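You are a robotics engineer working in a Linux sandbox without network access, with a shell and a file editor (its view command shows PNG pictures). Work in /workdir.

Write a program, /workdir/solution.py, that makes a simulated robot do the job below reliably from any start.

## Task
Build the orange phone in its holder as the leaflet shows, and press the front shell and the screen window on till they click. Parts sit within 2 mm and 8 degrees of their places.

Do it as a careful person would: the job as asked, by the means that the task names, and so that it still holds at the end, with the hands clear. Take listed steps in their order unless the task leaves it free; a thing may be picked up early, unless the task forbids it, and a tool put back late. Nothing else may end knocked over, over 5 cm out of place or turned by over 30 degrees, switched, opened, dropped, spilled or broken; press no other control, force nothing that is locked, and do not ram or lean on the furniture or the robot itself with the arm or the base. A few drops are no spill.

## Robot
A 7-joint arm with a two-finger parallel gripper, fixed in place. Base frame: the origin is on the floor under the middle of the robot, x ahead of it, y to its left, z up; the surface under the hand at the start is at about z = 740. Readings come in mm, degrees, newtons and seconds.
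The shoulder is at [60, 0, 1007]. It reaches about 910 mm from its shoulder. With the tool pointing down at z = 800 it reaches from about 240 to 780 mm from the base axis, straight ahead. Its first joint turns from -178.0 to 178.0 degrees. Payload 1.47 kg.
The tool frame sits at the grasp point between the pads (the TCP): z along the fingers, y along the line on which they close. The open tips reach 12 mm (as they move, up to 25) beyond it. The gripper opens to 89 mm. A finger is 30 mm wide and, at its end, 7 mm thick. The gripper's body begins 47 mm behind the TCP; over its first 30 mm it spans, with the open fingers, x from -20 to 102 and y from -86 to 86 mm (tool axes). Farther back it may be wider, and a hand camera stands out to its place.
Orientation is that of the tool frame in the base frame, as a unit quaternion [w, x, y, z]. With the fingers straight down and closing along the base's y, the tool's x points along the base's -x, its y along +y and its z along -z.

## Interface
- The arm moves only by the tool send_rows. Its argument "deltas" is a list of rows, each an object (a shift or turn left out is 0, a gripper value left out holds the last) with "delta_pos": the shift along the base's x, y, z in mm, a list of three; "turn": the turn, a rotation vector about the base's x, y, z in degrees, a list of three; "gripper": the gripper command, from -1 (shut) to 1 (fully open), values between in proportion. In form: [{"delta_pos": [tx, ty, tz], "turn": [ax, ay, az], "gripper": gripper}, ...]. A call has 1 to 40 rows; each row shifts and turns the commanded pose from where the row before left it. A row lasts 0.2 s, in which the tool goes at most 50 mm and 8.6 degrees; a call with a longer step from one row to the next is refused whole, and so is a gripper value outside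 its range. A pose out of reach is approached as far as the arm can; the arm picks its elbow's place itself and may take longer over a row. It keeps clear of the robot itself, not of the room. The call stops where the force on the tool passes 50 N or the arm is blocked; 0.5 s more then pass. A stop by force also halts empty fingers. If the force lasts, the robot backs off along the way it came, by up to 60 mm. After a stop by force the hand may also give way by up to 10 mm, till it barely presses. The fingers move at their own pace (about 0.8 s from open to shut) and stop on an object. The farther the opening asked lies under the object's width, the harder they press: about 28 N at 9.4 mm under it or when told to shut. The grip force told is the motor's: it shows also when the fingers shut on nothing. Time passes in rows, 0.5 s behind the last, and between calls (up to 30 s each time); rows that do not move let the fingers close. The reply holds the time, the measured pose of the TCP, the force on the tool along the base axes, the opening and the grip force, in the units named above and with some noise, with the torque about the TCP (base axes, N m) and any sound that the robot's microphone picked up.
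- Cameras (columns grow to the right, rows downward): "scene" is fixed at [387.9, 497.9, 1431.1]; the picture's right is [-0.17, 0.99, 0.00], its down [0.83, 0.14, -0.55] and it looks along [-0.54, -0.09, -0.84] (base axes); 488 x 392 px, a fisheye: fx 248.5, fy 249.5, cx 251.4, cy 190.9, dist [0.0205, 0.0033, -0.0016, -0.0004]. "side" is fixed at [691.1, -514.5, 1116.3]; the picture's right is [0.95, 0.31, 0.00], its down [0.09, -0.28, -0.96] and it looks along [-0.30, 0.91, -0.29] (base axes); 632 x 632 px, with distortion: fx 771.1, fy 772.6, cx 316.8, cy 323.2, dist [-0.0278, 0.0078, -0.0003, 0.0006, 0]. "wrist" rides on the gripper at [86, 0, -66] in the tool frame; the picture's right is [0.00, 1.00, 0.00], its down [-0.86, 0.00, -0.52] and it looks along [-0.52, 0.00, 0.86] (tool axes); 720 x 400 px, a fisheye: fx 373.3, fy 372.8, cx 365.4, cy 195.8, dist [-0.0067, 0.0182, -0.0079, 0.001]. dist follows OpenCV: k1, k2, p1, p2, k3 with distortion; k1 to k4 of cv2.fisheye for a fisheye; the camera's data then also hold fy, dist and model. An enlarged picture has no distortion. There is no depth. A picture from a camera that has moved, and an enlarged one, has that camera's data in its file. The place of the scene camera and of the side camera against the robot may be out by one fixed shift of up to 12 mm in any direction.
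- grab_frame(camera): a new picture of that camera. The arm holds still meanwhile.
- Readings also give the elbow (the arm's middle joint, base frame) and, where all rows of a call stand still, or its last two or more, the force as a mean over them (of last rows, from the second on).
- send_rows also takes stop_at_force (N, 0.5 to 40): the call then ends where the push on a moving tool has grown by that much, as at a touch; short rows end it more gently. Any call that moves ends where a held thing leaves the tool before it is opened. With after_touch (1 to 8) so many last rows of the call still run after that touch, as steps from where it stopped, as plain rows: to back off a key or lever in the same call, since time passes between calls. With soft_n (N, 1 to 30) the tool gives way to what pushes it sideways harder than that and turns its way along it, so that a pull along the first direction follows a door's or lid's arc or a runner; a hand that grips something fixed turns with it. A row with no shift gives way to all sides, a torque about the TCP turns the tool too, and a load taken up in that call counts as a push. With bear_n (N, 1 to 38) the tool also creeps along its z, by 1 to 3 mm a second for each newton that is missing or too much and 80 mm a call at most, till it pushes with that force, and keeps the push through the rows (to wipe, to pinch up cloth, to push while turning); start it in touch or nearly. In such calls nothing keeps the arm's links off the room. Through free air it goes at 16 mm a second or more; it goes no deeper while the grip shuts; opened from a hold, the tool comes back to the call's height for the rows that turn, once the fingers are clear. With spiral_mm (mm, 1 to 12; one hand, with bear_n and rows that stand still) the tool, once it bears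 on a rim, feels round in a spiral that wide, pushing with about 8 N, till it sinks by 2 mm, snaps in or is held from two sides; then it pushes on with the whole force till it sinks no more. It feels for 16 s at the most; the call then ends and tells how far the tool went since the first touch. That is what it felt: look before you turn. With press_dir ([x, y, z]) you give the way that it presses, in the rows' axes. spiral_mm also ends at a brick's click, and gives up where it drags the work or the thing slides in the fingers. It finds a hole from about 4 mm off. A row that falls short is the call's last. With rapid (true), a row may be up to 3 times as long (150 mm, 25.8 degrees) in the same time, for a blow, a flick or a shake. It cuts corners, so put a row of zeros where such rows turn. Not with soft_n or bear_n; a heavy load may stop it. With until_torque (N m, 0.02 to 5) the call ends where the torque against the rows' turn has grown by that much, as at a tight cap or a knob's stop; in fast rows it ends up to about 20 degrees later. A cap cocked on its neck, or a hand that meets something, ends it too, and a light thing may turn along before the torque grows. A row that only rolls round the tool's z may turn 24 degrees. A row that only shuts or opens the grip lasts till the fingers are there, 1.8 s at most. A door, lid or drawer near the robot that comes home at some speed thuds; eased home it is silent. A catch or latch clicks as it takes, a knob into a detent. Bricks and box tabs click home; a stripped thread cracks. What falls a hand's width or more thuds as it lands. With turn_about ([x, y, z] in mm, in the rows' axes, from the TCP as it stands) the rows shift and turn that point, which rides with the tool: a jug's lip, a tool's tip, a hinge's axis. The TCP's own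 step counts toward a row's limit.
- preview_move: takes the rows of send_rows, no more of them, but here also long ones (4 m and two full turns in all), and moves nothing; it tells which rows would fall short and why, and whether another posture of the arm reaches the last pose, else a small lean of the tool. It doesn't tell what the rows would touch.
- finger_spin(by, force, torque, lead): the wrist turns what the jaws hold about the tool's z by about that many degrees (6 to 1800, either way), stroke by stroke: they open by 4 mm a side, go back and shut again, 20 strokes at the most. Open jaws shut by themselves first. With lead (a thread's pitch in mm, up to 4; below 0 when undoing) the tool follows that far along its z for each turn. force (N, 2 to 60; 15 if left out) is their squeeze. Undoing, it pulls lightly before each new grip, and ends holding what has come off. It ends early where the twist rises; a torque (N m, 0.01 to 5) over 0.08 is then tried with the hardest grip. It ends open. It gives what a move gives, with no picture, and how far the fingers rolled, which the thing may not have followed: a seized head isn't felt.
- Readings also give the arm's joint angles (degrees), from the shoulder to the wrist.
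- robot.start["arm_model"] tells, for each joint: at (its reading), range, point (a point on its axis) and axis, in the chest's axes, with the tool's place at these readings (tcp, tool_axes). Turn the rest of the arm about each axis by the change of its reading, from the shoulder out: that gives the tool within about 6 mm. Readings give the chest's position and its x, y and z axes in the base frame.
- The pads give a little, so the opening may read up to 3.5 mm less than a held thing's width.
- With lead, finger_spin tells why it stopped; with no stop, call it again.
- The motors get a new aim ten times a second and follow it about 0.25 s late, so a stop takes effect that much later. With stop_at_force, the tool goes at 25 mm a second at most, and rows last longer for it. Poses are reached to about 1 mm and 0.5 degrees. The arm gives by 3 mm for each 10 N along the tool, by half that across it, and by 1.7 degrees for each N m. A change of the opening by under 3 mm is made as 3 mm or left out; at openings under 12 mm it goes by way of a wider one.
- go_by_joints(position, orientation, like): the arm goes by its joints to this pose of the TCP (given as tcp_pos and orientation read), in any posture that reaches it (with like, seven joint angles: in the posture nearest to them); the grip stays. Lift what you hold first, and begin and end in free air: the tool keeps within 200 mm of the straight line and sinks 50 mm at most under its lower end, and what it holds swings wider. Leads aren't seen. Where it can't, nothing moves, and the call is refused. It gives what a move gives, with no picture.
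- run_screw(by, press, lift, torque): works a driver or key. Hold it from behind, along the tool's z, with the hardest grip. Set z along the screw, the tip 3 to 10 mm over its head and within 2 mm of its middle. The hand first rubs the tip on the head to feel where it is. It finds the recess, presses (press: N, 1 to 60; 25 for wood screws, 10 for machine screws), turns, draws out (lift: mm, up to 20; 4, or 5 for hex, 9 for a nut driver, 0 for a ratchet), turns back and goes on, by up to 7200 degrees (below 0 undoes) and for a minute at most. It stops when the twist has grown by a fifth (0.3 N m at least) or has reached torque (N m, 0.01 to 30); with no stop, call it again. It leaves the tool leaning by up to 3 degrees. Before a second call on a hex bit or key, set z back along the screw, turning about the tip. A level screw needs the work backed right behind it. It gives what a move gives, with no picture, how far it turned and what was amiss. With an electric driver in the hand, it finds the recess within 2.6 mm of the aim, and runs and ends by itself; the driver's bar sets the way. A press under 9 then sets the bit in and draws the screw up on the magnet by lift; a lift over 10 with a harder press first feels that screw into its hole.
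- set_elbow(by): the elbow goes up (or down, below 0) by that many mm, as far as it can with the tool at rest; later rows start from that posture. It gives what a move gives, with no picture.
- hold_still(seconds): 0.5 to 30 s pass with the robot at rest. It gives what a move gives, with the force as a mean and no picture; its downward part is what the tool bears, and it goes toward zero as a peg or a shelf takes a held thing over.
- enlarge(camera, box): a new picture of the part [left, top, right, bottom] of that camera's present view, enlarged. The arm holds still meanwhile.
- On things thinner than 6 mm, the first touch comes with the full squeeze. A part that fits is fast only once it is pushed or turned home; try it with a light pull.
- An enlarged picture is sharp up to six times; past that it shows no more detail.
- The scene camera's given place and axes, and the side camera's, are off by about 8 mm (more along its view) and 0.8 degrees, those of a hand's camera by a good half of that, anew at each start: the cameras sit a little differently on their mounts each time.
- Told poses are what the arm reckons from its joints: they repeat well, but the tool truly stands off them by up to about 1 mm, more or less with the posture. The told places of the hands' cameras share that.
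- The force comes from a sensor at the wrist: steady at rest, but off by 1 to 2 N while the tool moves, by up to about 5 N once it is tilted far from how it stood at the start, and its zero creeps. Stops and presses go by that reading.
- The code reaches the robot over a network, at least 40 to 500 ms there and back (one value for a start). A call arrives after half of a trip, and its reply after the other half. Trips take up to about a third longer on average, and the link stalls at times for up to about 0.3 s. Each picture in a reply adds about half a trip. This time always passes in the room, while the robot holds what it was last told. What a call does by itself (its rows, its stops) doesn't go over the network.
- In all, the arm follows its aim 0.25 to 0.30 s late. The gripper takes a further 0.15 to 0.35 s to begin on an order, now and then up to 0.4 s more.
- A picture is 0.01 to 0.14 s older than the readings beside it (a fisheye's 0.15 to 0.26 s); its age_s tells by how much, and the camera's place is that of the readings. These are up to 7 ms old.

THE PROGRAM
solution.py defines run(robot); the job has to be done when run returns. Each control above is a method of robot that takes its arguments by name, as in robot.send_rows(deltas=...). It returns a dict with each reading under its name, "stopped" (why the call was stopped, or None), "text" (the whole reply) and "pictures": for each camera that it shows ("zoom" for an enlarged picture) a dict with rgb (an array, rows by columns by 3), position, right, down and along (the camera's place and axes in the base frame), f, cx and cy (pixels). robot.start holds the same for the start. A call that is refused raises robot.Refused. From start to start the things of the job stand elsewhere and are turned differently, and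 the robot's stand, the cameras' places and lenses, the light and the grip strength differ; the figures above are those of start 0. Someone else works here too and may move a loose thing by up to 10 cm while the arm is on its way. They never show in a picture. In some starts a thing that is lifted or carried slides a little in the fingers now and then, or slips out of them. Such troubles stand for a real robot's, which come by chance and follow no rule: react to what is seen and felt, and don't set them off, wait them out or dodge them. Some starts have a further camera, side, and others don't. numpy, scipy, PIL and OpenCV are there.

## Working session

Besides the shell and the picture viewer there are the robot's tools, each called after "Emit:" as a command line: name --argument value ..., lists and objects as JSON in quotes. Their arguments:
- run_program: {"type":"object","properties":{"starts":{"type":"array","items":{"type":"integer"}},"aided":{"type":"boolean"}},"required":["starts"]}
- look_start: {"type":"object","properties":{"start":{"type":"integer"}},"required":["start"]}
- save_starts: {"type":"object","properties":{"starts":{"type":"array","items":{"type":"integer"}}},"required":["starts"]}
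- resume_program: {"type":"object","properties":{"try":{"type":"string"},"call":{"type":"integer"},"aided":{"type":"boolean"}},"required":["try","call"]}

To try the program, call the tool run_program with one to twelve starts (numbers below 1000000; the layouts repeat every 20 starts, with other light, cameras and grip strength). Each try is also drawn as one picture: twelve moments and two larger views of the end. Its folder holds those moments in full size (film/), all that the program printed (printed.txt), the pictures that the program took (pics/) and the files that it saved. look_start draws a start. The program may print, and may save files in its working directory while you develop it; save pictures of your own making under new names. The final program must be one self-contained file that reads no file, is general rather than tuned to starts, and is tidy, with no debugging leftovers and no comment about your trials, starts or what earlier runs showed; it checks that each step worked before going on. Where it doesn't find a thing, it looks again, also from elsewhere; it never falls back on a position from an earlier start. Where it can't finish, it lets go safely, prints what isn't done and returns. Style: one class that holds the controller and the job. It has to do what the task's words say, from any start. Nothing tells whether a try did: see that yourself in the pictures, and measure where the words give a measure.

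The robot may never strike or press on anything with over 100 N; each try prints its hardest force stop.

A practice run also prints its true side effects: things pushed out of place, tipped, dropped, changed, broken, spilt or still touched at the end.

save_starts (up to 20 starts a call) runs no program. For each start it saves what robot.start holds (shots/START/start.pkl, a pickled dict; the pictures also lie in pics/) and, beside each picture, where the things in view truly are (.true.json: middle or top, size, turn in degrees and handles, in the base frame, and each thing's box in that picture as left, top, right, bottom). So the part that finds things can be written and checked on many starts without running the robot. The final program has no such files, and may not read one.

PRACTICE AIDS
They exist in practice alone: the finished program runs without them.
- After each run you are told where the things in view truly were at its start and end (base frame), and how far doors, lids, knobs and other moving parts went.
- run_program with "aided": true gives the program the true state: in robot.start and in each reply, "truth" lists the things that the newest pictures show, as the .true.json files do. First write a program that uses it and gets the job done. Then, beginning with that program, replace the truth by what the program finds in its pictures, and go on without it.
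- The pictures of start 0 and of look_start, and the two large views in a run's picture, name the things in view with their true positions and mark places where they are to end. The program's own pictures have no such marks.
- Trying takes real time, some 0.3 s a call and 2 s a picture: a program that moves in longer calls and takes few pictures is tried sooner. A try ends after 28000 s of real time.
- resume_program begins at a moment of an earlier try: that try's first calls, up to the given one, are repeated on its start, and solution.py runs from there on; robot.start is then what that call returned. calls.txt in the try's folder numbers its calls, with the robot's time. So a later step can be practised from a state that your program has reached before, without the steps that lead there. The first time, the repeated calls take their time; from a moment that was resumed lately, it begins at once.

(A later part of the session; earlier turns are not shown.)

View /workdir/v/a.png

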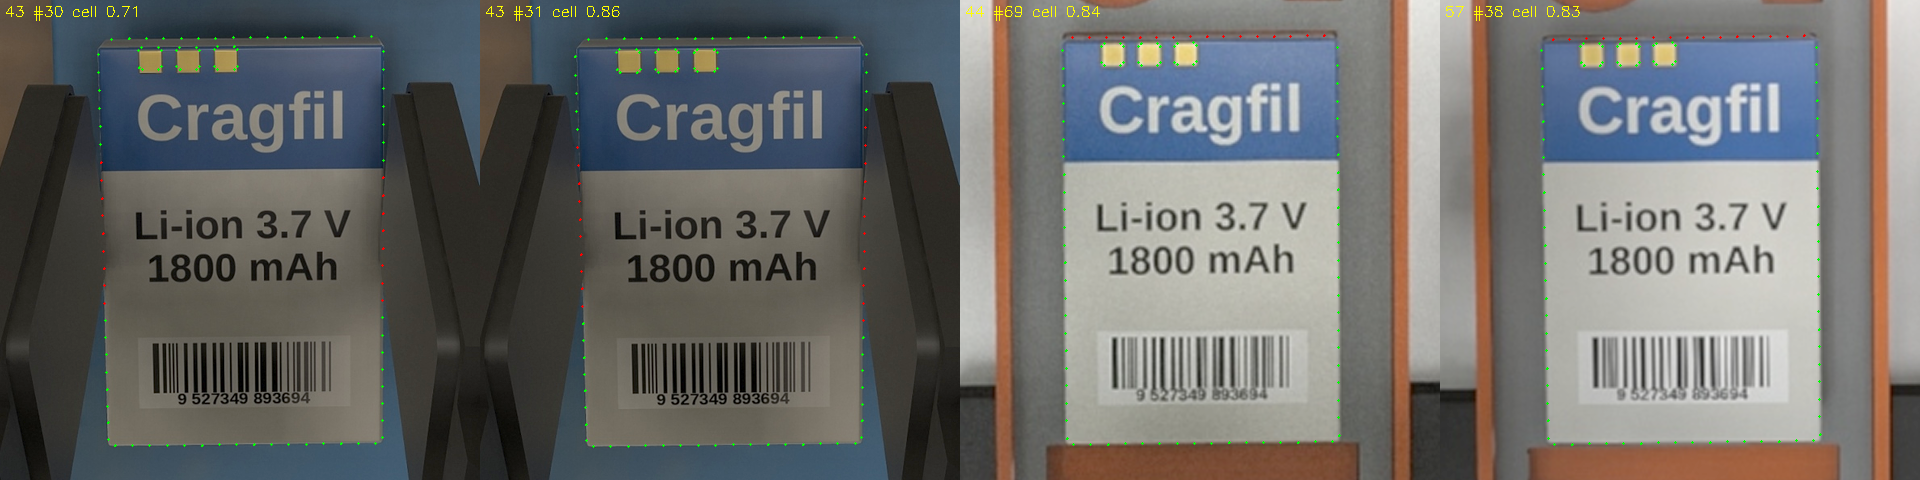

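```bash
cd /workdir; wc src/*.py; cat src/a_head.py
```

```text
  432  3359 22253 src/a_head.py
  265  1557 14057 src/b_core.py
  293  1903 15613 src/c_job.py
   29   130  1479 src/t_body.py
   11    21   664 src/t_grip.py
    9    32   470 src/t_grip2.py
   13    35   985 src/t_holder.py
   29    98  2277 src/t_ik.py
   18    65  1327 src/t_look.py
   22    90  1355 src/t_near.py
   22   157  1921 src/t_spot.py
    6    59   625 src/t_sv.py
   10    20   518 src/z_collect.py
   80   381  5586 src/z_dev.py
   19    86  1252 src/z_near.py
   18    52  1004 src/z_obl.py
   17    54  1091 src/z_touch.py
 1293  8099 72477 total
"""Builds the orange phone in its holder, part by part as the leaflet shows.

Lengths are in mm and angles in degrees. Poses are 4 x 4 matrices. Every part has its origin in the
middle of its underside, with y toward the earpiece end of the phone and z up.
"""
import re

import cv2
import numpy as np
from scipy.ndimage import gaussian_filter1d
from scipy.optimize import least_squares
from scipy.spatial.transform import Rotation

TABLE = 740.0
MAT_TOP, HOLDER_TOP, POST_TOP = TABLE + 6, TABLE + 10, TABLE + 13

MAT, WOOD, ORANGE, GREEN = (70, 110, 150), (110, 80, 55), (200, 105, 55), (60, 110, 70)
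BLACK, KEY, GREY, SILVER, GOLD = (50, 50, 50), (85, 85, 85), (140, 140, 135), (205, 200, 190), (215, 175, 80)

# Cues: how the colour changes from just outside an outline to just inside it.
LIGHTER, DARKER = (.33, .33, .33), (-.33, -.33, -.33)
WARMER, COOLER, REDDER = (.5, 0, -.5), (-.5, 0, .5), (1, 0, 0)
LESS_BLUE, MORE_GREEN, GREENER, PALER, ANY = (0, 0, -1), (0, 1, 0), (-.6, .5, -.6), (.4, 0, .6), (0, 0, 0)


def face(x, y, width, length, height, colour, cue, foot=None, corner=.6):
    """A patch of a part as seen from above; a length of 0 makes it a disc.

    Its outline shows at `height`, and at `foot` on the side that faces the camera. Without a cue
    the outline is not measured.
    """
    return dict(x=x, y=y, width=width, length=length, height=height, colour=colour, cue=cue,
                foot=height if foot is None else foot, corner=corner)


HOUSING_POCKETS = {
    'cell': (0, -14, 38, 56), 'motor': (16, 27, 8, 16), 'ringer': (-12, 28, 20, 0),
    'earphone connector': (-19, 47.5, 8, 13), 'camera': (2, 47, 10, 10),
    'left diode': (-11, 60, 9, 9), 'right diode': (11, 60, 9, 9),
    'mouthpiece': (11, -60.3, 8, 0), 'charging connector': (-7, -60.3, 13, 8), 'aerial': (0, -49, 44, 8)}
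BOARD_POCKETS = {'earpiece': (0, 58.5, 15, 7), 'screen': (0, 24, 44, 56),
                 'number pad': (0, -43.5, 44, 37), 'call keys': (0, -14.5, 44, 16)}
HOLDER_STOPS = ([(x, y, 7.92, 19.9) for x in (-33.3, 33.3) for y in (-48, 48)]
                + [(0, y, 29.9, 7.92) for y in (-72.3, 72.3)])
DIODE = [face(0, 0, 9, 9, 4.1, SILVER, ANY, corner=.9), face(0, 0, 6.5, 0, 4.6, GOLD, LESS_BLUE, 4.2)]

FACES = {
    'holder': [face(0, 0, 82, 160, 0, SILVER, None)]
    + [face(*stop, 3.3, BLACK, DARKER, 0, 1) for stop in HOLDER_STOPS],
    'housing': [face(0, 0, 58, 136, 6, ORANGE, WARMER, 0, 6), face(0, 0, 54.4, 132.4, 4, GREY, COOLER, 6, 10)]
    + [face(x, y, w + .7, l and l + .7, 4, ORANGE, LESS_BLUE, corner=.8) for x, y, w, l in HOUSING_POCKETS.values()]
    + [face(x, y, 8, 9, 8.4, ORANGE, None) for x in (-22.5, 22.5) for y in (-62, 62)],
    'cell': [face(0, 0, 37.7, 55.7, 6, SILVER, REDDER, 0, .9), face(0, 19.7, 38, 16.6, 6, (55, 90, 165), None),
             face(0, 18.5, 27, 5.5, 6, (150, 165, 200), None), face(0, -17, 24, 8, 6, GREY, None)]
    + [face(0, y, 27, 3.6, 6, GREY, None) for y in (3.7, -2.4)]
    + [face(x, 26.3, 3, 3, 6, GOLD, WARMER, corner=.4) for x in (-12, -7, -2)],
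    'motor': [face(0, 0, 8, 16, 5.5, (50, 95, 165), (-1, 0, .3), 0, .9), face(0, 0, 5, 7, 5.9, SILVER, REDDER, corner=.4)],
    'ringer': [face(0, 0, 20, 0, 3.6, BLACK, LESS_BLUE, 0), face(0, 0, 15.1, 0, 5.8, SILVER, LIGHTER)],
    'earphone connector': [face(0, 0, 8, 13, 5.5, (75, 145, 85), (0, .5, -.5), 0, .9),
                           face(0, 0, 2, 9, 5.9, GOLD, REDDER, corner=.4)],
    'camera': [face(0, 0, 10, 10, 5.5, BLACK, LESS_BLUE, 0, .9), face(0, 0, 7, 7, 5.9, GOLD, REDDER, corner=.4)],
    'left diode': DIODE,
    'right diode': DIODE,
    'mouthpiece': [face(0, 0, 8, 0, 5.7, (175, 60, 55), WARMER, 0), face(0, 0, 4.5, 0, 5.9, GOLD, MORE_GREEN)],
    'charging connector': [face(0, 0, 13, 8, 5.5, SILVER, REDDER, 0, .9)]
    + [face(x, 0, 1.35, 3.1, 5.9, BLACK, DARKER, corner=.3) for x in (-3.15, 3.15)],
    'aerial': [face(0, 0, 44, 8, 5.5, (205, 160, 60), WARMER, 0, .9)]
    + [face(0, y, 36.2, 1.3, 5.9, ORANGE, (.3, -1, 0), corner=.3) for y in (-2, 2)],
    'board': [face(0, 0, 50, 127, 3, GREEN, GREENER, 0, 3)]
    + [face(x, y, w + .7, l + .7, 3, GREEN, ANY, corner=1.5) for x, y, w, l in BOARD_POCKETS.values()]
    + [face(x, y, 6.05, 0, 1.5, SILVER, LIGHTER) for x in (-14, 0, 14) for y in (-56.5, -47.85, -39.2, -30.55, -14.5)]
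    + [face(x, 60, 3.25, 0, 3, BLACK, ANY) for x in (-21.5, 21.5)],
    'earpiece': [face(0, 0, 15, 7, 3.6, GREY, REDDER, 0, .9), face(0, 0, 11, 3.6, 3.8, BLACK, DARKER, corner=.4)],
    'screen': [face(0, 0, 43.25, 55.3, 4, SILVER, REDDER), face(0, 0, 40.75, 51.6, 4, BLACK, DARKER)],
    'number pad': [face(0, 0, 44, 37, 2.1, GREY, REDDER, 0, 1.5), face(0, 0, 41.45, 34.4, 7, KEY, DARKER, 2.4, 2.5)]
    + [face(x, y, 2.5, 4, 7, SILVER, None) for x in (-14, 0, 14) for y in (-13, -4.3, 4.3, 13)]
    + [face(x, 0, .7, 34.6, 7, BLACK, DARKER, corner=.35) for x in (-7.05, 7.05)]
    + [face(0, y, 41.6, .7, 7, BLACK, DARKER, corner=.35) for y in (-8.8, 0, 8.8)],
    'call keys': [face(0, 0, 44, 16, 2.1, GREY, REDDER, 0, 1.5), face(0, 0, 41.45, 13.4, 7, KEY, DARKER, 2.4, 2.5),
                  face(-2.1, 0, 4.3, 0, 7, SILVER, LIGHTER), face(-2.1, 0, 2.6, 0, 7, KEY, DARKER),
                  face(2.3, 0, 3.4, 4.2, 7, GREY, None), face(-14, 0, 9, 2.6, 7, (85, 140, 95), None),
                  face(14, 0, 9, 2.6, 7, (160, 90, 85), None)]
    + [face(x, 0, .7, 11, 7, BLACK, DARKER, corner=.35) for x in (-7.05, 7.05)],
    'shell': [face(0, 0, 57.8, 135.8, 9.9, BLACK, LESS_BLUE, 0, 7), face(0, 24, 53, 59.4, 11.05, ORANGE, WARMER, 9.9, 3),
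              face(0, 24, 48, 56.8, 9.9, BLACK, COOLER, 11.05, 1.5)]
    + [face(0, y, w, l, 9.9, MAT, None) for y, w, l in ((-43.5, 42.8, 35.85), (-14.5, 42.8, 14.9), (24, 39.85, 49.85))]
    + [face(0, y, 12, .7, 9.9, SILVER, LIGHTER, corner=.3) for y in (58, 59.6, 61.2)],
    'window': [face(0, 0, 46.8, 55.9, 1, (115, 128, 145), PALER, 0)],
}

SIZES = {name: (faces[0]['width'], faces[0]['length'] or faces[0]['width'],
                6 if faces is DIODE else round(max(f['height'] for f in faces))) for name, faces in FACES.items()}

# Solid blocks (x, y, width, length, bottom, top) of the things that aren't simply a box.
BLOCKS = {
    'holder': [(0, 0, 82, 160, -10, 0)] + [(*stop, 0, 3.3) for stop in HOLDER_STOPS],
    'housing': [(0, 0, 58, 136, 0, 4)]
    + [block for s in (-1, 1) for block in (
        (28.1 * s, 0, 1.8, 136, 0, 6), (0, 67.1 * s, 58, 1.8, 0, 6), (22.5 * s, 62, 8, 9, 0, 8.4),
        (22.5 * s, -62, 8, 9, 0, 8.4), (21.5 * s, 60, 2.4, 2.4, 0, 13), (26 * s, -60, 1.6, 6, 0, 12))],
    'number pad': [(0, 0, 44, 37, 0, 2.4), (0, 0, 41.45, 34.4, 0, 7)],
    'call keys': [(0, 0, 44, 16, 0, 2.4), (0, 0, 41.45, 13.4, 0, 7)],
    'shell': [(0, 0, 58, 136, 0, 9.9)]
    + [block for s in (-1, 1) for block in ((25.25 * s, 24, 2.5, 59.4, 0, 11.05), (0, 24 + 29.05 * s, 53, 1.3, 0, 11.05))],
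}

# The leaflet's steps: what each part goes on, where it sits there, and the height of the edge it has to pass.
STEPS = {
    'housing': ('holder', (0, 0, 0), 3.3),
    **{name: ('housing', (*HOUSING_POCKETS[name][:2], 2), 4) for name in HOUSING_POCKETS},
    'board': ('housing', (0, 0, 8.4), 13),
    **{name: ('board', (*BOARD_POCKETS[name][:2], 1.5), 3) for name in BOARD_POCKETS},
    'shell': ('housing', (0, 0, 6), 13),
    'window': ('shell', (0, 24, 9.9), 13.05),
}

# How to hold a part: the hand's yaws against it and its leans in order of choice, the height of the fingertips on
# the part, and the top and width of what they pinch. A leaning hand holds by the fingers' lower corners, which
# keeps the fingers off the neighbours.
ACROSS, ALONG, STEEP, SHALLOW = (0, 180), (-90, 90), (25, 30, 35, 20), (10, 15, 20, 25, 30)
GRIPS = {
    'housing': (ACROSS, SHALLOW, 1.5, 6, 58),
    'cell': (ACROSS, (15, 20, 25, 30, 35), 3.4, 6, 38),
    'motor': (ACROSS, STEEP, 3.4, 5.7, 8),
    'ringer': ((-38,), STEEP, 1.4, 3.6, 20),
    'earphone connector': (ACROSS, (30, 35, 25), 3.3, 5.7, 8),
    'camera': (ACROSS, STEEP, 2.4, 5.7, 10),
    'left diode': (ALONG, (30, 25, 35), 1.9, 4.2, 9),
    'right diode': (ALONG, (30, 25, 35), 1.9, 4.2, 9),
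    'mouthpiece': (ALONG, STEEP, 3.3, 5.7, 8),
    'charging connector': (ALONG, STEEP, 3.3, 5.7, 8),
    'aerial': (ACROSS, STEEP, 3.3, 5.7, 44),
    'board': (ACROSS, SHALLOW, -1.5, 3, 50),
    'earpiece': (ACROSS, STEEP, 1.4, 3.7, 15),
    'screen': (ACROSS, SHALLOW, 1.5, 4, 44),
    'number pad': (ACROSS, (15, 20, 10), 3.6, 7, 41.6),
    'call keys': (ACROSS, (20, 15, 25), 3.6, 7, 41.6),
    'shell': (ACROSS, SHALLOW, 3, 9.9, 58),
    'window': (ACROSS, (0,), -2, 1, 46.8),
}

# The diodes go in inner edge first, as the outer finger has to stay above the housing's rim.
TIPPED = {'left diode': 6.5, 'right diode': 6.5}

# Where a fingertip feels whether a part is down, if not in the middle of its top.
FEEL_AT = {'housing': (0, 0, 2), 'board': (0, 4, 1.5), 'shell': (0, 9.3, 11.05)}
CLICKING = ('shell', 'window')
FELT_FLAT = ('number pad', 'call keys', *CLICKING)
ATTEMPTS = 6

# How far each joint is to stay from the ends of its range. The first and the fourth keep the arm off its own base.
JOINT_MARGINS = np.array([19, 5, 5, 12, 5, 5, 8])

# Places in the holder's frame from above which the mats on its two sides are in view.
LOOKOUTS = [(-165, -110), (-165, 20), (165, 20), (165, -110)]

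# The leaflet stands behind the holder and leans back; these corners of the hand have to stay in front of it.
LEAFLET_FOOT, LEAFLET_SLOPE = 122, .36
HAND = [(x, s * y, z) for x, y, z in ((102, 30, -47), (102, 30, -77), (20, 86, -47), (15, 52, 25)) for s in (-1, 1)]


def pose(shift=(0, 0, 0), turn=(0, 0, 0)):
    matrix = np.eye(4)
    matrix[:3, :3] = Rotation.from_rotvec(turn, degrees=True).as_matrix()
    matrix[:3, 3] = shift
    return matrix


def shifted(matrix, shift):
    return pose(shift) @ matrix


def apply(matrix, points):
    return np.asarray(points, float) @ matrix[:3, :3].T + matrix[:3, 3]


def inverse(matrix):
    return np.linalg.inv(matrix)


def turn_of(matrix):
    return Rotation.from_matrix(matrix[:3, :3]).as_rotvec(degrees=True)


def yaw_of(matrix):
    return np.degrees(np.arctan2(matrix[1, 0], matrix[0, 0]))


def level(matrix):
    return pose(matrix[:3, 3], (0, 0, yaw_of(matrix)))


def attitude(yaw, lean):
    """Fingers down and leaning toward the camera's side, which at a yaw of 0 is +y."""
    down = np.eye(4)
    down[:3, :3] = [[0, 1, 0], [1, 0, 0], [0, 0, -1]]
    return pose(turn=(0, 0, yaw)) @ pose(turn=(lean, 0, 0)) @ down


def finger_reach(opening):
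    """How far the fingertips stand beyond the TCP; they swing on links of 55 mm."""
    return np.sqrt(55 ** 2 - ((opening - 18) / 2) ** 2) - 29.95


def is_small(name):
    return min(SIZES[name][:2]) < 30


def is_round(name):
    return not FACES[name][0]['length']


def blocks_of(name):
    width, length, height = SIZES[name]
    return BLOCKS.get(name, [(0, 0, width, length, 0, height)])


def finger_blocks(opening):
    tip = finger_reach(opening)
    return [block for s in (-1, 1) for block in ((0, s * (opening / 2 + 3.5), 30, 7, tip - 22, tip),
                                                 (0, s * (opening / 2 + 14), 34, 28, -47, tip - 22))]


def outline_of(name):
    """Samples along a part's outlines. Columns: x, y, normal (2), far height, near height, cue (3), inner."""
    spacing = np.clip(max(SIZES[name]) / 20, .7, 2.5)
    rows = []
    for f in FACES[name]:
        if f['cue'] is None:
            continue
        if f['length']:
            samples = []
            for nx, ny in ((0, 1), (1, 0), (0, -1), (-1, 0)):
                half = (f['width'] if ny else f['length']) / 2 - f['corner']
                for t in np.linspace(-half, half, int(2 * half / spacing) + 2):
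                    samples.append((nx * f['width'] / 2 + t * ny, ny * f['length'] / 2 + t * nx, nx, ny))
        else:
            angles = np.linspace(0, 2 * np.pi, max(12, int(np.pi * f['width'] / spacing)), endpoint=False)
            samples = [(np.cos(a) * f['width'] / 2, np.sin(a) * f['width'] / 2, np.cos(a), np.sin(a)) for a in angles]
        inner = bool(rows)
        rows += [(x + f['x'], y + f['y'], nx, ny, f['height'], f['foot'], *f['cue'], inner) for x, y, nx, ny in samples]
    return np.array(rows)


def template_of(name, grain):
    """The part from above on its ground, at `grain` mm a pixel."""
    fine = 4 / grain
    columns, rows = (2 * int((side / 2 + 3) / grain) + 1 for side in SIZES[name][:2])
    image = np.full((4 * rows, 4 * columns, 3), WOOD if name == 'holder' else MAT, np.float32)
    y, x = np.mgrid[:4 * rows, :4 * columns]
    x, y = (x + .5 - 2 * columns) / fine, (y + .5 - 2 * rows) / fine
    for f in FACES[name]:
        dx, dy = abs(x - f['x']), abs(y - f['y'])
        inside = (dx < f['width'] / 2) & (dy < f['length'] / 2) if f['length'] else np.hypot(dx, dy) < f['width'] / 2
        image[inside] = f['colour']
    return cv2.GaussianBlur(cv2.resize(image, (columns, rows), interpolation=cv2.INTER_AREA), (0, 0), .8)


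def project(view, points):
    local = apply(inverse(view['camera']), points)
    flat = local[..., :2] / np.maximum(local[..., 2:], 1e-3)
    if view['fisheye'] is not None:
        radius = np.maximum(np.linalg.norm(flat, axis=-1, keepdims=True), 1e-9)
        angle = np.arctan(radius)
        flat = flat / radius * angle * np.polyval([*view['fisheye'][::-1], 1], angle ** 2)
    return view['centre'] + view['focal'] * flat


def sample(image, pixels):
    pixels = pixels.astype(np.float32)
    return cv2.remap(image, pixels[..., 0], pixels[..., 1], cv2.INTER_LINEAR, borderMode=cv2.BORDER_REPLICATE)


def in_picture(view, pixels, margin):
    return ((pixels > margin) & (pixels < np.array(view['image'].shape[1::-1]) - 1 - margin)).all(-1)


def hidden(points, eye, solids, grow=1.):
    """Which points lie behind one of the solids, each a pose with its blocks, as seen from the eye."""
    covered = np.zeros(len(points), bool)
    for where, blocks in solids:
        start, end = apply(inverse(where), points), apply(inverse(where), eye)
        ray = end - start + 1e-9
        for x, y, width, length, bottom, top in blocks:
            low = (np.array([x - width / 2 - grow, y - length / 2 - grow, bottom]) - start) / ray
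            high = (np.array([x + width / 2 + grow, y + length / 2 + grow, top - .3]) - start) / ray
            covered |= np.maximum(np.minimum(low, high).max(1), 0) < np.minimum(np.maximum(low, high).min(1), 1)
    return covered


def is_mat(colours):
    return colours[..., 2] > 1.35 * colours[..., 0] + 8


def contrast(change, cues):
    return np.where(cues.any(-1), (change * cues).sum(-1), np.linalg.norm(change, axis=-1) / 1.7)


def find_edges(view, where, points, normals, cues, reach):
    """Looks across each outline sample for its edge: the pixel found, the normal and the edge's strength."""
    pixels = project(view, apply(where, points))
    along = project(view, apply(where, points + .1 * np.cross((0, 0, 1), normals))) - pixels
    along /= np.linalg.norm(along, axis=1, keepdims=True)
    across = along[:, ::-1] * (-1, 1)
    outward = project(view, apply(where, points + .1 * normals)) - pixels
    across *= np.sign((across * outward).sum(1, keepdims=True))
    steps = np.arange(-round(reach) - 4, round(reach) + 4.1, .5)
    line = pixels[:, None] + across[:, None] * steps[:, None]
    profile = np.mean([sample(view['image'], line + along[:, None] * k) for k in (-3, -1.5, 0, 1.5, 3)], axis=0)
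    edge = contrast(-2 * gaussian_filter1d(profile, 2, axis=1, order=1), cues[:, None])
    peaks = (edge >= np.roll(edge, 1, 1)) & (edge >= np.roll(edge, -1, 1))
    best = np.argmax((edge * peaks * np.exp(-.5 * (steps / reach) ** 2))[:, 8:-8], 1) + 8
    index = np.arange(len(best))
    before, strength, after = edge[index, best - 1], edge[index, best], edge[index, best + 1]
    offset = steps[best] + np.clip(.25 * (before - after) / np.minimum(before - 2 * strength + after, -1e-6), -.5, .5)
    return pixels + across * offset[:, None], across, strength * peaks[index, best]


def fit(view, name, guess, slack, solids=(), span=0., yaws=(0,)):
    """Fits a part's outlines to a picture. Returns its pose and the share of the outline that was found.

    `slack` is how far each of the three shifts and three turns may be off from the guess. `span` and
    `yaws` widen the first search; `solids` may hide the part.
    """
    outline, eye = outline_of(name), view['camera'][:3, 3]
    near = ((apply(inverse(guess), eye)[:2] - outline[:, :2]) * outline[:, 2:4]).sum(1) > 0
    points = np.c_[outline[:, :2], np.where(near, outline[:, 5], outline[:, 4])]
    placed = apply(guess, points)
    seen = in_picture(view, project(view, placed), 8) & ~hidden(placed, eye, solids)
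    seen &= ~hidden(placed, eye, [(guess, BLOCKS.get(name, []))], -.3)
    if seen.sum() < 12:
        return guess, 0.
    points, normals, cues = points[seen], np.c_[outline[seen, 2:4], np.zeros(seen.sum())], outline[seen, 6:9]
    pixel = np.linalg.norm(placed[seen] - eye, axis=1).mean() / view['focal'][0]
    grain = max(.3, 1.5 * pixel, span / 20)
    change = np.zeros(6)
    if span:
        soft = cv2.GaussianBlur(view['image'], (0, 0), max(.7, .5 * grain / pixel))
        ticks = np.arange(-round(span / grain), round(span / grain) + 1) * grain
        shifts = np.array([(x, y, 0) for x in ticks for y in ticks])
        few, best = slice(None, None, 1 + len(points) // 160), -np.inf
        for yaw in yaws:
            inside, outside = (sample(soft, project(view, apply(guess, apply(
                pose(turn=(0, 0, yaw)), points[few] + side * normals[few]) + shifts[:, None])))
                for side in (-grain, grain))
            score = np.tanh(contrast(inside - outside, cues[few]) / 30).mean(1) - np.hypot(*shifts.T[:2]) / span / 30
            if score.max() > best:
                best, change = score.max(), np.r_[shifts[score.argmax()], 0, 0, yaw]

    def moved(by):
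        return guess @ pose(by[:3], by[3:])

    stiffness = np.diag(1 / np.square(slack))
    for reach in np.maximum(np.array([2.5, 1.5, .8, .8]) * grain / pixel, 2):
        edges, across, strength = find_edges(view, moved(change), points, normals, cues, reach)

        def misses(by):
            return ((project(view, apply(moved(by), points)) - edges) * across).sum(1)

        slope = np.array([misses(change + 1e-3 * axis) - misses(change) for axis in np.eye(6)]).T * 1e3
        for _ in range(5):
            miss = misses(change)
            weight = np.tanh(np.maximum(strength, 0) / 4) ** 2 / (1 + (miss / max(.5, reach / 5)) ** 2)
            weighted = slope.T * weight
            change -= np.linalg.solve(weighted @ slope + stiffness, weighted @ miss + stiffness @ change)
    found = (abs(misses(change)) < max(1., .15 / pixel)) * np.tanh(np.maximum(strength, 0) / 3)
    inner = outline[seen, 9] > 0
    if inner.any() and not inner.all():
        # Against the mat, a part has to show both its outer outline and its marks.
        around = sample(view['image'], project(view, apply(moved(change), points + 3 * normals))[None, ~inner])
        if name != 'holder' and is_mat(around).mean() > .5:
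            return moved(change), min(found.mean(), 2 * found[inner].mean(), 2 * found[~inner].mean())
    return moved(change), found.mean()


def freedom(name, across, up, yaw, tilt=0):
    """The slack of a fit. A round part has no yaw to measure."""
    return np.maximum([across, across, up, tilt, tilt, yaw * (not is_round(name))], .01)


def fit_loosely(view, name, guess, solids, span, yaws):
    """Fits a part at the guessed height and tilt, or at others if that fits clearly better."""
    where, found = fit(view, name, guess, freedom(name, 5, 0, 5), solids, span, yaws)
    raised, found_raised = fit(view, name, where, freedom(name, 5, 5, 5), solids, 1.5)
    if found_raised > found + .1:
        where, found = raised, found_raised
    tilted, found_tilted = fit(view, name, where, freedom(name, 5, 5, 5, 8), solids, 2)
    return (tilted, found_tilted) if found_tilted > found + .15 else (where, found)


def crossing(eyes, points):
    """The point nearest to all the lines of sight from these eyes through these points."""
    rays = np.subtract(points, eyes)
    rays /= np.linalg.norm(rays, axis=1, keepdims=True)
    across = np.eye(3) - rays[:, :, None] * rays[:, None]
    return np.linalg.solve(across.sum(0), np.einsum('nij,nj->i', across, eyes))


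def tints(image):
    """Two hues and a faint brightness, all zero on the mat, so that shadows and gloss count little."""
    def raw(colours):
        red, green, blue = np.moveaxis(np.float32(colours), -1, 0)
        total = red + green + blue
        return np.stack([(red - blue) / (total + 30), (green - (red + blue) / 2) / (total + 30), .1 * np.log(total + 30)], -1)

    return raw(image) - raw(MAT)


def spot(view, name, yaws, height):
    """Places in a picture that look like the part lying at that height, as (likeness, pose), best first."""
    grain = .7 if max(SIZES[name]) < 25 else 1.4
    template = template_of(name, grain)
    eye, top = view['camera'][:3, 3], height + np.median([f['height'] for f in FACES[name]])
    look = view['camera'][:3, 2]
    middle = eye + look * (top - eye[2]) / look[2]
    ticks = np.arange(-view['field'], view['field'], grain)
    grid = np.stack([*np.meshgrid(ticks, ticks), np.zeros((len(ticks),) * 2)], -1)
    corner = np.array(template.shape[1::-1]) // 2
    found = []
    for yaw in yaws:
        plane = pose(middle, (0, 0, yaw))
        pixels = project(view, apply(plane, grid))
        plan = sample(view['image'], pixels) * view['balance']
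        plan[~in_picture(view, pixels, 0)] = MAT
        pattern = cv2.matchTemplate(plan[..., 0], template[..., 0], cv2.TM_CCOEFF_NORMED)
        unlike = cv2.matchTemplate(tints(plan), tints(template), cv2.TM_SQDIFF) / np.square(tints(template)).sum()
        likeness = .45 * pattern + .55 * (1 - unlike)
        for _ in range(3):
            _, best, _, at = cv2.minMaxLoc(likeness)
            found.append((best, plane @ pose((*ticks[at + corner], height - top))))
            cv2.circle(likeness, at, int(corner.min()), -1, -1)
    return sorted(found, key=lambda item: -item[0])
```

```bash
cd /workdir; cat src/b_core.py
```

```text
class PhoneBuilder:
    """Finds the holder and the parts with the wrist camera, and fits the parts by sight and by feel."""

    def __init__(self, robot):
        self.robot = robot
        self.reply = robot.start
        self.aim = self.tool()
        self.lens = robot.start['pictures']['wrist']
        self.mount = inverse(self.aim) @ self.told_camera(self.lens)
        self.hand_eye = self.mount
        self.balance = np.ones(3, np.float32)
        self.opening = self.reply['opening']
        self.clicked = False
        self.holder = None
        self.fitted = {}
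        self.held = None
        self.overviews = []
        self.last_seen = None

    # Moving

    def tool(self):
        w, x, y, z = self.reply['orientation']
        return pose(self.reply['tcp_pos'], Rotation.from_quat([x, y, z, w]).as_rotvec(degrees=True))

    def force(self):
        return np.array(self.reply['contact_force'], float)

    def rows(self, start, goal, step):
        shift, turn = goal[:3, 3] - start[:3, 3], turn_of(goal @ inverse(start))
        count = int(max(1, np.ceil(np.linalg.norm(shift) / step), np.ceil(np.linalg.norm(turn) / 8)))
        return [{'delta_pos': (shift / count).tolist(), 'turn': (turn / count).tolist()}] * count

    def move(self, *legs, opening=None, settle=0, **options):
        """Goes through legs of (pose, mm a row). Returns whether it got to the end unstopped."""
        rows, goal = [], self.aim
        for target, step in legs:
            rows, goal = rows + self.rows(goal, target, step), target
        rows += [{}] * settle
        if opening is not None:
            self.opening = opening
            rows = [{**row, 'gripper': float(np.clip(opening / 44.5 - 1, -1, 1))} for row in rows or [{}]]
        for first in range(0, len(rows), 40):
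            self.reply = self.robot.send_rows(deltas=rows[first:first + 40], **options)
            for sound in re.findall('snap|click|pop', self.reply.get('heard', '')):
                self.clicked = sound != 'pop'
            if self.reply['stopped']:
                self.aim = self.tool()
                return False
        # The arm lands off its aim, partly by chance and partly for good; the aim takes over the lasting part.
        miss, load = inverse(goal) @ self.tool(), np.linalg.norm(self.force())
        astray = np.linalg.norm(miss[:3, 3]) > 4 + load
        share = 1 if astray else .4 if legs and load < 2.5 else 0
        self.aim = goal @ pose(share * miss[:3, 3], share * turn_of(miss))
        return not astray

    def kinematics(self, joints):
        """The tool's pose at these joint angles, the joints' axes and the Jacobian."""
        model, chest = self.robot.start['arm_model'], self.robot.start['chest position']
        link, axes, points = pose(chest), [], []
        for axis, point, turn in zip(np.array(model['axis']), np.array(model['point']), joints - model['at']):
            axes.append(link[:3, :3] @ axis)
            points.append(apply(link, point))
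            link = link @ pose(point, axis * turn)
            link[:3, 3] -= link[:3, :3] @ point
        tool = link @ np.r_[np.c_[np.transpose(model['tool_axes']), model['tcp']], [[0, 0, 0, 1]]]
        return tool, np.array(axes), np.r_[np.cross(axes, tool[:3, 3] - points).T / 300, np.transpose(axes)]

    def posture(self, goal, swivel=40):
        """Joint angles for a pose, or None. The elbow is swung to the left, away from the arm's singular postures."""
        bearing = np.degrees(np.arctan2(goal[1, 3], goal[0, 3] - 60))
        joints = np.array([bearing + 50, 45, -55, 115, 50, 50, bearing - yaw_of(goal) - 310])
        limits = np.array(self.robot.start['arm_model']['range'])
        for _ in range(40):
            tool, axes, jacobian = self.kinematics(joints)
            miss = np.r_[(goal[:3, 3] - tool[:3, 3]) / 300, np.radians(turn_of(goal @ inverse(tool))),
                         -.3 * (np.sin(np.radians(swivel)) + axes[3, 2])]
            if np.linalg.norm(miss) < 2e-3:
                joints[6] = (joints[6] + 180) % 360 - 180
                free = (joints > limits[:, 0] + JOINT_MARGINS).all() and (joints < limits[:, 1] - JOINT_MARGINS).all()
                return joints if free and np.linalg.svd(jacobian, compute_uv=False)[-1] > .12 else None
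            slope = np.r_[jacobian, [np.r_[.3 * np.cross(axes[:3], axes[3])[:, 2], np.zeros(4)]]]
            step = np.degrees(np.linalg.solve(slope.T @ slope + 1e-3 * np.eye(7), slope.T @ miss))
            joints = joints + step / max(1, abs(step).max() / 15)
        return None

    def swing(self, goal):
        """Goes to a pose in free air by the joints, into the planned posture."""
        x, y, z, w = Rotation.from_matrix(goal[:3, :3]).as_quat()
        for swivel in (40, 25, 10):
            joints = self.posture(goal, swivel)
            if joints is None:
                continue
            try:
                self.reply = self.robot.go_by_joints(position=goal[:3, 3].tolist(), orientation=[w, x, y, z],
                                                     like=joints.tolist())
            except self.robot.Refused:
                continue
            self.aim = self.tool() if self.reply['stopped'] else goal
            return not self.reply['stopped']
        return False

    def route(self, start, goal, step):
        """Legs from one pose to another, with the hand turning the way that its last joint allows."""
        ends = [self.posture(start), self.posture(goal)]
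        roll = 0 if any(joints is None for joints in ends) else ends[0][6] - ends[1][6]
        if abs(roll) < 140:
            return [(start, step), (goal, step)]
        halfway = pose((start[:3, 3] + goal[:3, 3]) / 2, (0, 0, roll / 2)) @ shifted(start, -start[:3, 3])
        return [(start, step), (halfway, step), (goal, step)]

    def travel(self, goal, opening=None):
        """Takes the empty hand over the work to a pose, and sets the elbow right if it has wandered."""
        def raised(tool, height):
            return shifted(tool, (0, 0, max(0, height - tool[2, 3])))

        if self.aim[2, 3] < TABLE + 55:
            self.move((raised(self.aim, TABLE + 62), 12))
        planned = self.posture(self.aim)
        if planned is not None and abs(planned - self.reply['joint angles']).max() > 22:
            self.move((raised(self.aim, TABLE + 115), 35))
            self.swing(self.aim)
        return self.move(*self.route(raised(self.aim, TABLE + 62), raised(goal, TABLE + 62), 40), (goal, 12),
                         opening=opening, settle=7)

    def land(self, goal):
        """Comes down slowly to a pose, again while the arm lands off it."""
        for attempt in range(7):
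            if not self.move((shifted(goal, (0, 0, 2)), 3), (goal, .5), settle=1):
                return False
            miss = self.tool()[:3, 3] - goal[:3, 3]
            if max(abs(miss[2]), np.linalg.norm(miss[:2]) / 4) < .22 + .04 * attempt:
                break
        return True

    def touch(self, depth, fast=0):
        """Feels straight down by up to `depth`, the first `fast` mm quickly. Returns whether it met something."""
        start = self.aim
        if self.move((shifted(start, (0, 0, -fast)), 1.2), (shifted(start, (0, 0, -depth)), .5), stop_at_force=3):
            return False
        self.aim = shifted(start, (0, 0, self.tool()[2, 3] - start[2, 3]))
        return True

    def fingertip_height(self):
        reach = finger_reach(self.reply['opening'] if self.reply['opening'] > 1 else -2)
        return apply(self.tool(), [(x, 0, reach) for x in (-15, 15)])[:, 2].min()

    # Seeing

    @staticmethod
    def told_camera(picture):
        axes = Rotation.from_matrix(np.c_[picture['right'], picture['down'], picture['along']])
        return pose(picture['position'], axes.as_rotvec(degrees=True))

    def view_of(self, picture, field=200):
        tool = self.told_camera(picture) @ inverse(self.mount)
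        return dict(image=picture['rgb'].astype(np.float32), tool=tool, camera=tool @ self.hand_eye,
                    centre=np.array([picture['cx'], picture['cy']]), field=field, balance=self.balance,
                    fingers=[(tool, finger_blocks(self.reply['opening']))],
                    focal=np.array([picture['f'], picture.get('fy', picture['f'])]),
                    fisheye=picture['dist'] if picture.get('model') == 'fisheye' else None)

    def photo(self, points, margin=10):
        """An enlarged picture from the wrist that holds these points with a margin in mm."""
        lens = {**self.view_of(self.lens), 'camera': self.tool() @ self.hand_eye}
        limit = np.array(lens['image'].shape[1::-1])
        pixels = project(lens, points).reshape(-1, 2).clip(0, limit)
        pad = margin * lens['focal'][0] / np.linalg.norm(np.mean(points, 0) - lens['camera'][:3, 3])
        half = np.clip(np.ptp(pixels, axis=0).max() / 2 + pad, 62, limit.min() / 2)
        middle = np.clip((pixels.min(0) + pixels.max(0)) / 2, half, limit - half)
        reply = self.robot.enlarge(camera='wrist', box=np.r_[middle - half, middle + half].tolist())
        return self.view_of(reply['pictures']['zoom'])

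    def corners(self, name, where):
        width, length, height = SIZES[name]
        return apply(where, [(x * width / 2, y * length / 2, z) for x in (-1, 1) for y in (-1, 1) for z in (0, height)])

    def viewpoint(self, point, yaw, lean, distance):
        """The tool pose at which the camera looks straight at a point."""
        tool = attitude(yaw, lean)
        camera = tool @ self.hand_eye
        return shifted(tool, np.asarray(point) - camera[:3, 2] * distance - camera[:3, 3])

    def find_holder(self):
        """Looks from the start pose, then from lookouts round the robot, until it sees the holder."""
        view = self.view_of(self.lens, 450)
        start = np.degrees(np.arctan2(self.aim[1, 3], self.aim[0, 3] - 60))
        self.move((shifted(self.aim, (0, 0, max(0, 1100 - self.aim[2, 3]))), 40), opening=89)
        for bearing in sorted((-45, -15, 15, 45, 75), key=lambda b: abs(b - start)) + [None]:
            likeness, guess = spot(view, 'holder', range(-180, 0, 5), HOLDER_TOP)[0]
            where, found = fit(view, 'holder', guess, (10, 10, 1, .3, .3, 5), span=4, yaws=(-2, 0, 2))
            if likeness > .7 and found > .6:
                # The keypad end faces the robot.
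                backward = where[:2, 1] @ where[:2, 3] < 0
                self.holder = pose((*where[:2, 3], HOLDER_TOP), (0, 0, yaw_of(where) + 180 * backward))
                return True
            if bearing is not None:
                self.swing(pose((60, 0, 0), (0, 0, bearing - 90)) @ pose((0, 420, 1100)) @ attitude(0, 30))
                self.move(settle=5)
                view = self.view_of(self.robot.grab_frame(camera='wrist')['pictures']['wrist'], 450)
        return False

    def calibrate(self):
        """Measures how the camera sits on the hand, from views of the holder and two touches on it."""
        holder = self.holder
        self.swing(self.viewpoint(apply(holder, (0, -40, 0)), yaw_of(holder), 20, 330))
        sights, touches = [], []

        def sight(span):
            view = self.photo(self.corners('holder', self.holder), 5)
            where, found = fit(view, 'holder', self.holder, (10, 10, 10, 2, 2, 2), view['fingers'], span, (-1, 0, 1))
            if found > .6:
                sights.append((view['tool'], inverse(view['camera']) @ where))
                self.solve_hand_eye(sights, touches)
            return found > .6

        for yaw, lean in ((0, 25), (60, 25), (0, 45), (-60, 20), (0, 5)):
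            holder = self.holder
            tool = self.viewpoint(holder[:3, 3], yaw_of(holder) + yaw, lean, 190)
            if self.posture(tool) is not None and self.travel(tool):
                sight(9 if sights else 16)
        for lean in (0, 25):
            tool = self.holder @ self.tip_at((0, -30, 0), 0, lean, -2)
            self.travel(shifted(tool, (0, 0, 4)), opening=0)
            if self.touch(9) and sight(3):
                touches.append(sights[-1][1])
                self.solve_hand_eye(sights, touches)
        return len(sights) >= 5 and len(touches) == 2

    def solve_hand_eye(self, sights, touches):
        marks = self.corners('holder', np.eye(4))[::2]
        tips = [(x, 0, finger_reach(-2)) for x in (-15, 15)]

        def poses(x):
            return self.mount @ pose(x[:3], x[3:6]), self.holder @ pose(x[6:9], (0, 0, x[9]))

        def misses(x):
            hand_eye, holder = poses(x)
            return np.concatenate(
                [(apply(tool @ hand_eye @ seen, marks) - apply(holder, marks)).ravel() for tool, seen in sights]
                + [[20 * apply(inverse(hand_eye @ seen), tips)[:, 2].min() for seen in touches], x[:3] / 20, x[3:6] / 4])

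        self.hand_eye, self.holder = poses(least_squares(misses, np.zeros(10)).x)

    @staticmethod
    def tip_at(point, yaw, lean, opening):
        """The tool pose that puts the lowest place midway between the fingertips on a point."""
        tool = attitude(yaw, lean)
        return shifted(tool, np.asarray(point) - apply(tool, (-15 * np.sign(lean), 0, finger_reach(opening))))

    def survey(self, places, distance=290):
        """Takes overview pictures above these places in the holder's frame."""
        for x, y in places:
            point = apply(self.holder, (x, y, 0))
            tools = [self.viewpoint(point, yaw_of(self.holder) + yaw, lean, distance)
                     for yaw, lean in ((0, 31), (0, 22), (0, 12), (180, 31), (0, 0), (180, 15))]
            self.travel(next((tool for tool in tools if self.reaches(tool)), tools[0]), opening=89)
            view = self.photo(apply(pose(point), [(-200, -200, 0), (200, 200, 0)]))
            colours = view['image'][::4, ::4].reshape(-1, 3)
            mat = colours[is_mat(colours)]
            if len(mat) > 1000:
                view['balance'] = self.balance = (MAT / np.median(mat, axis=0)).astype(np.float32)
            self.overviews.append(view)
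```

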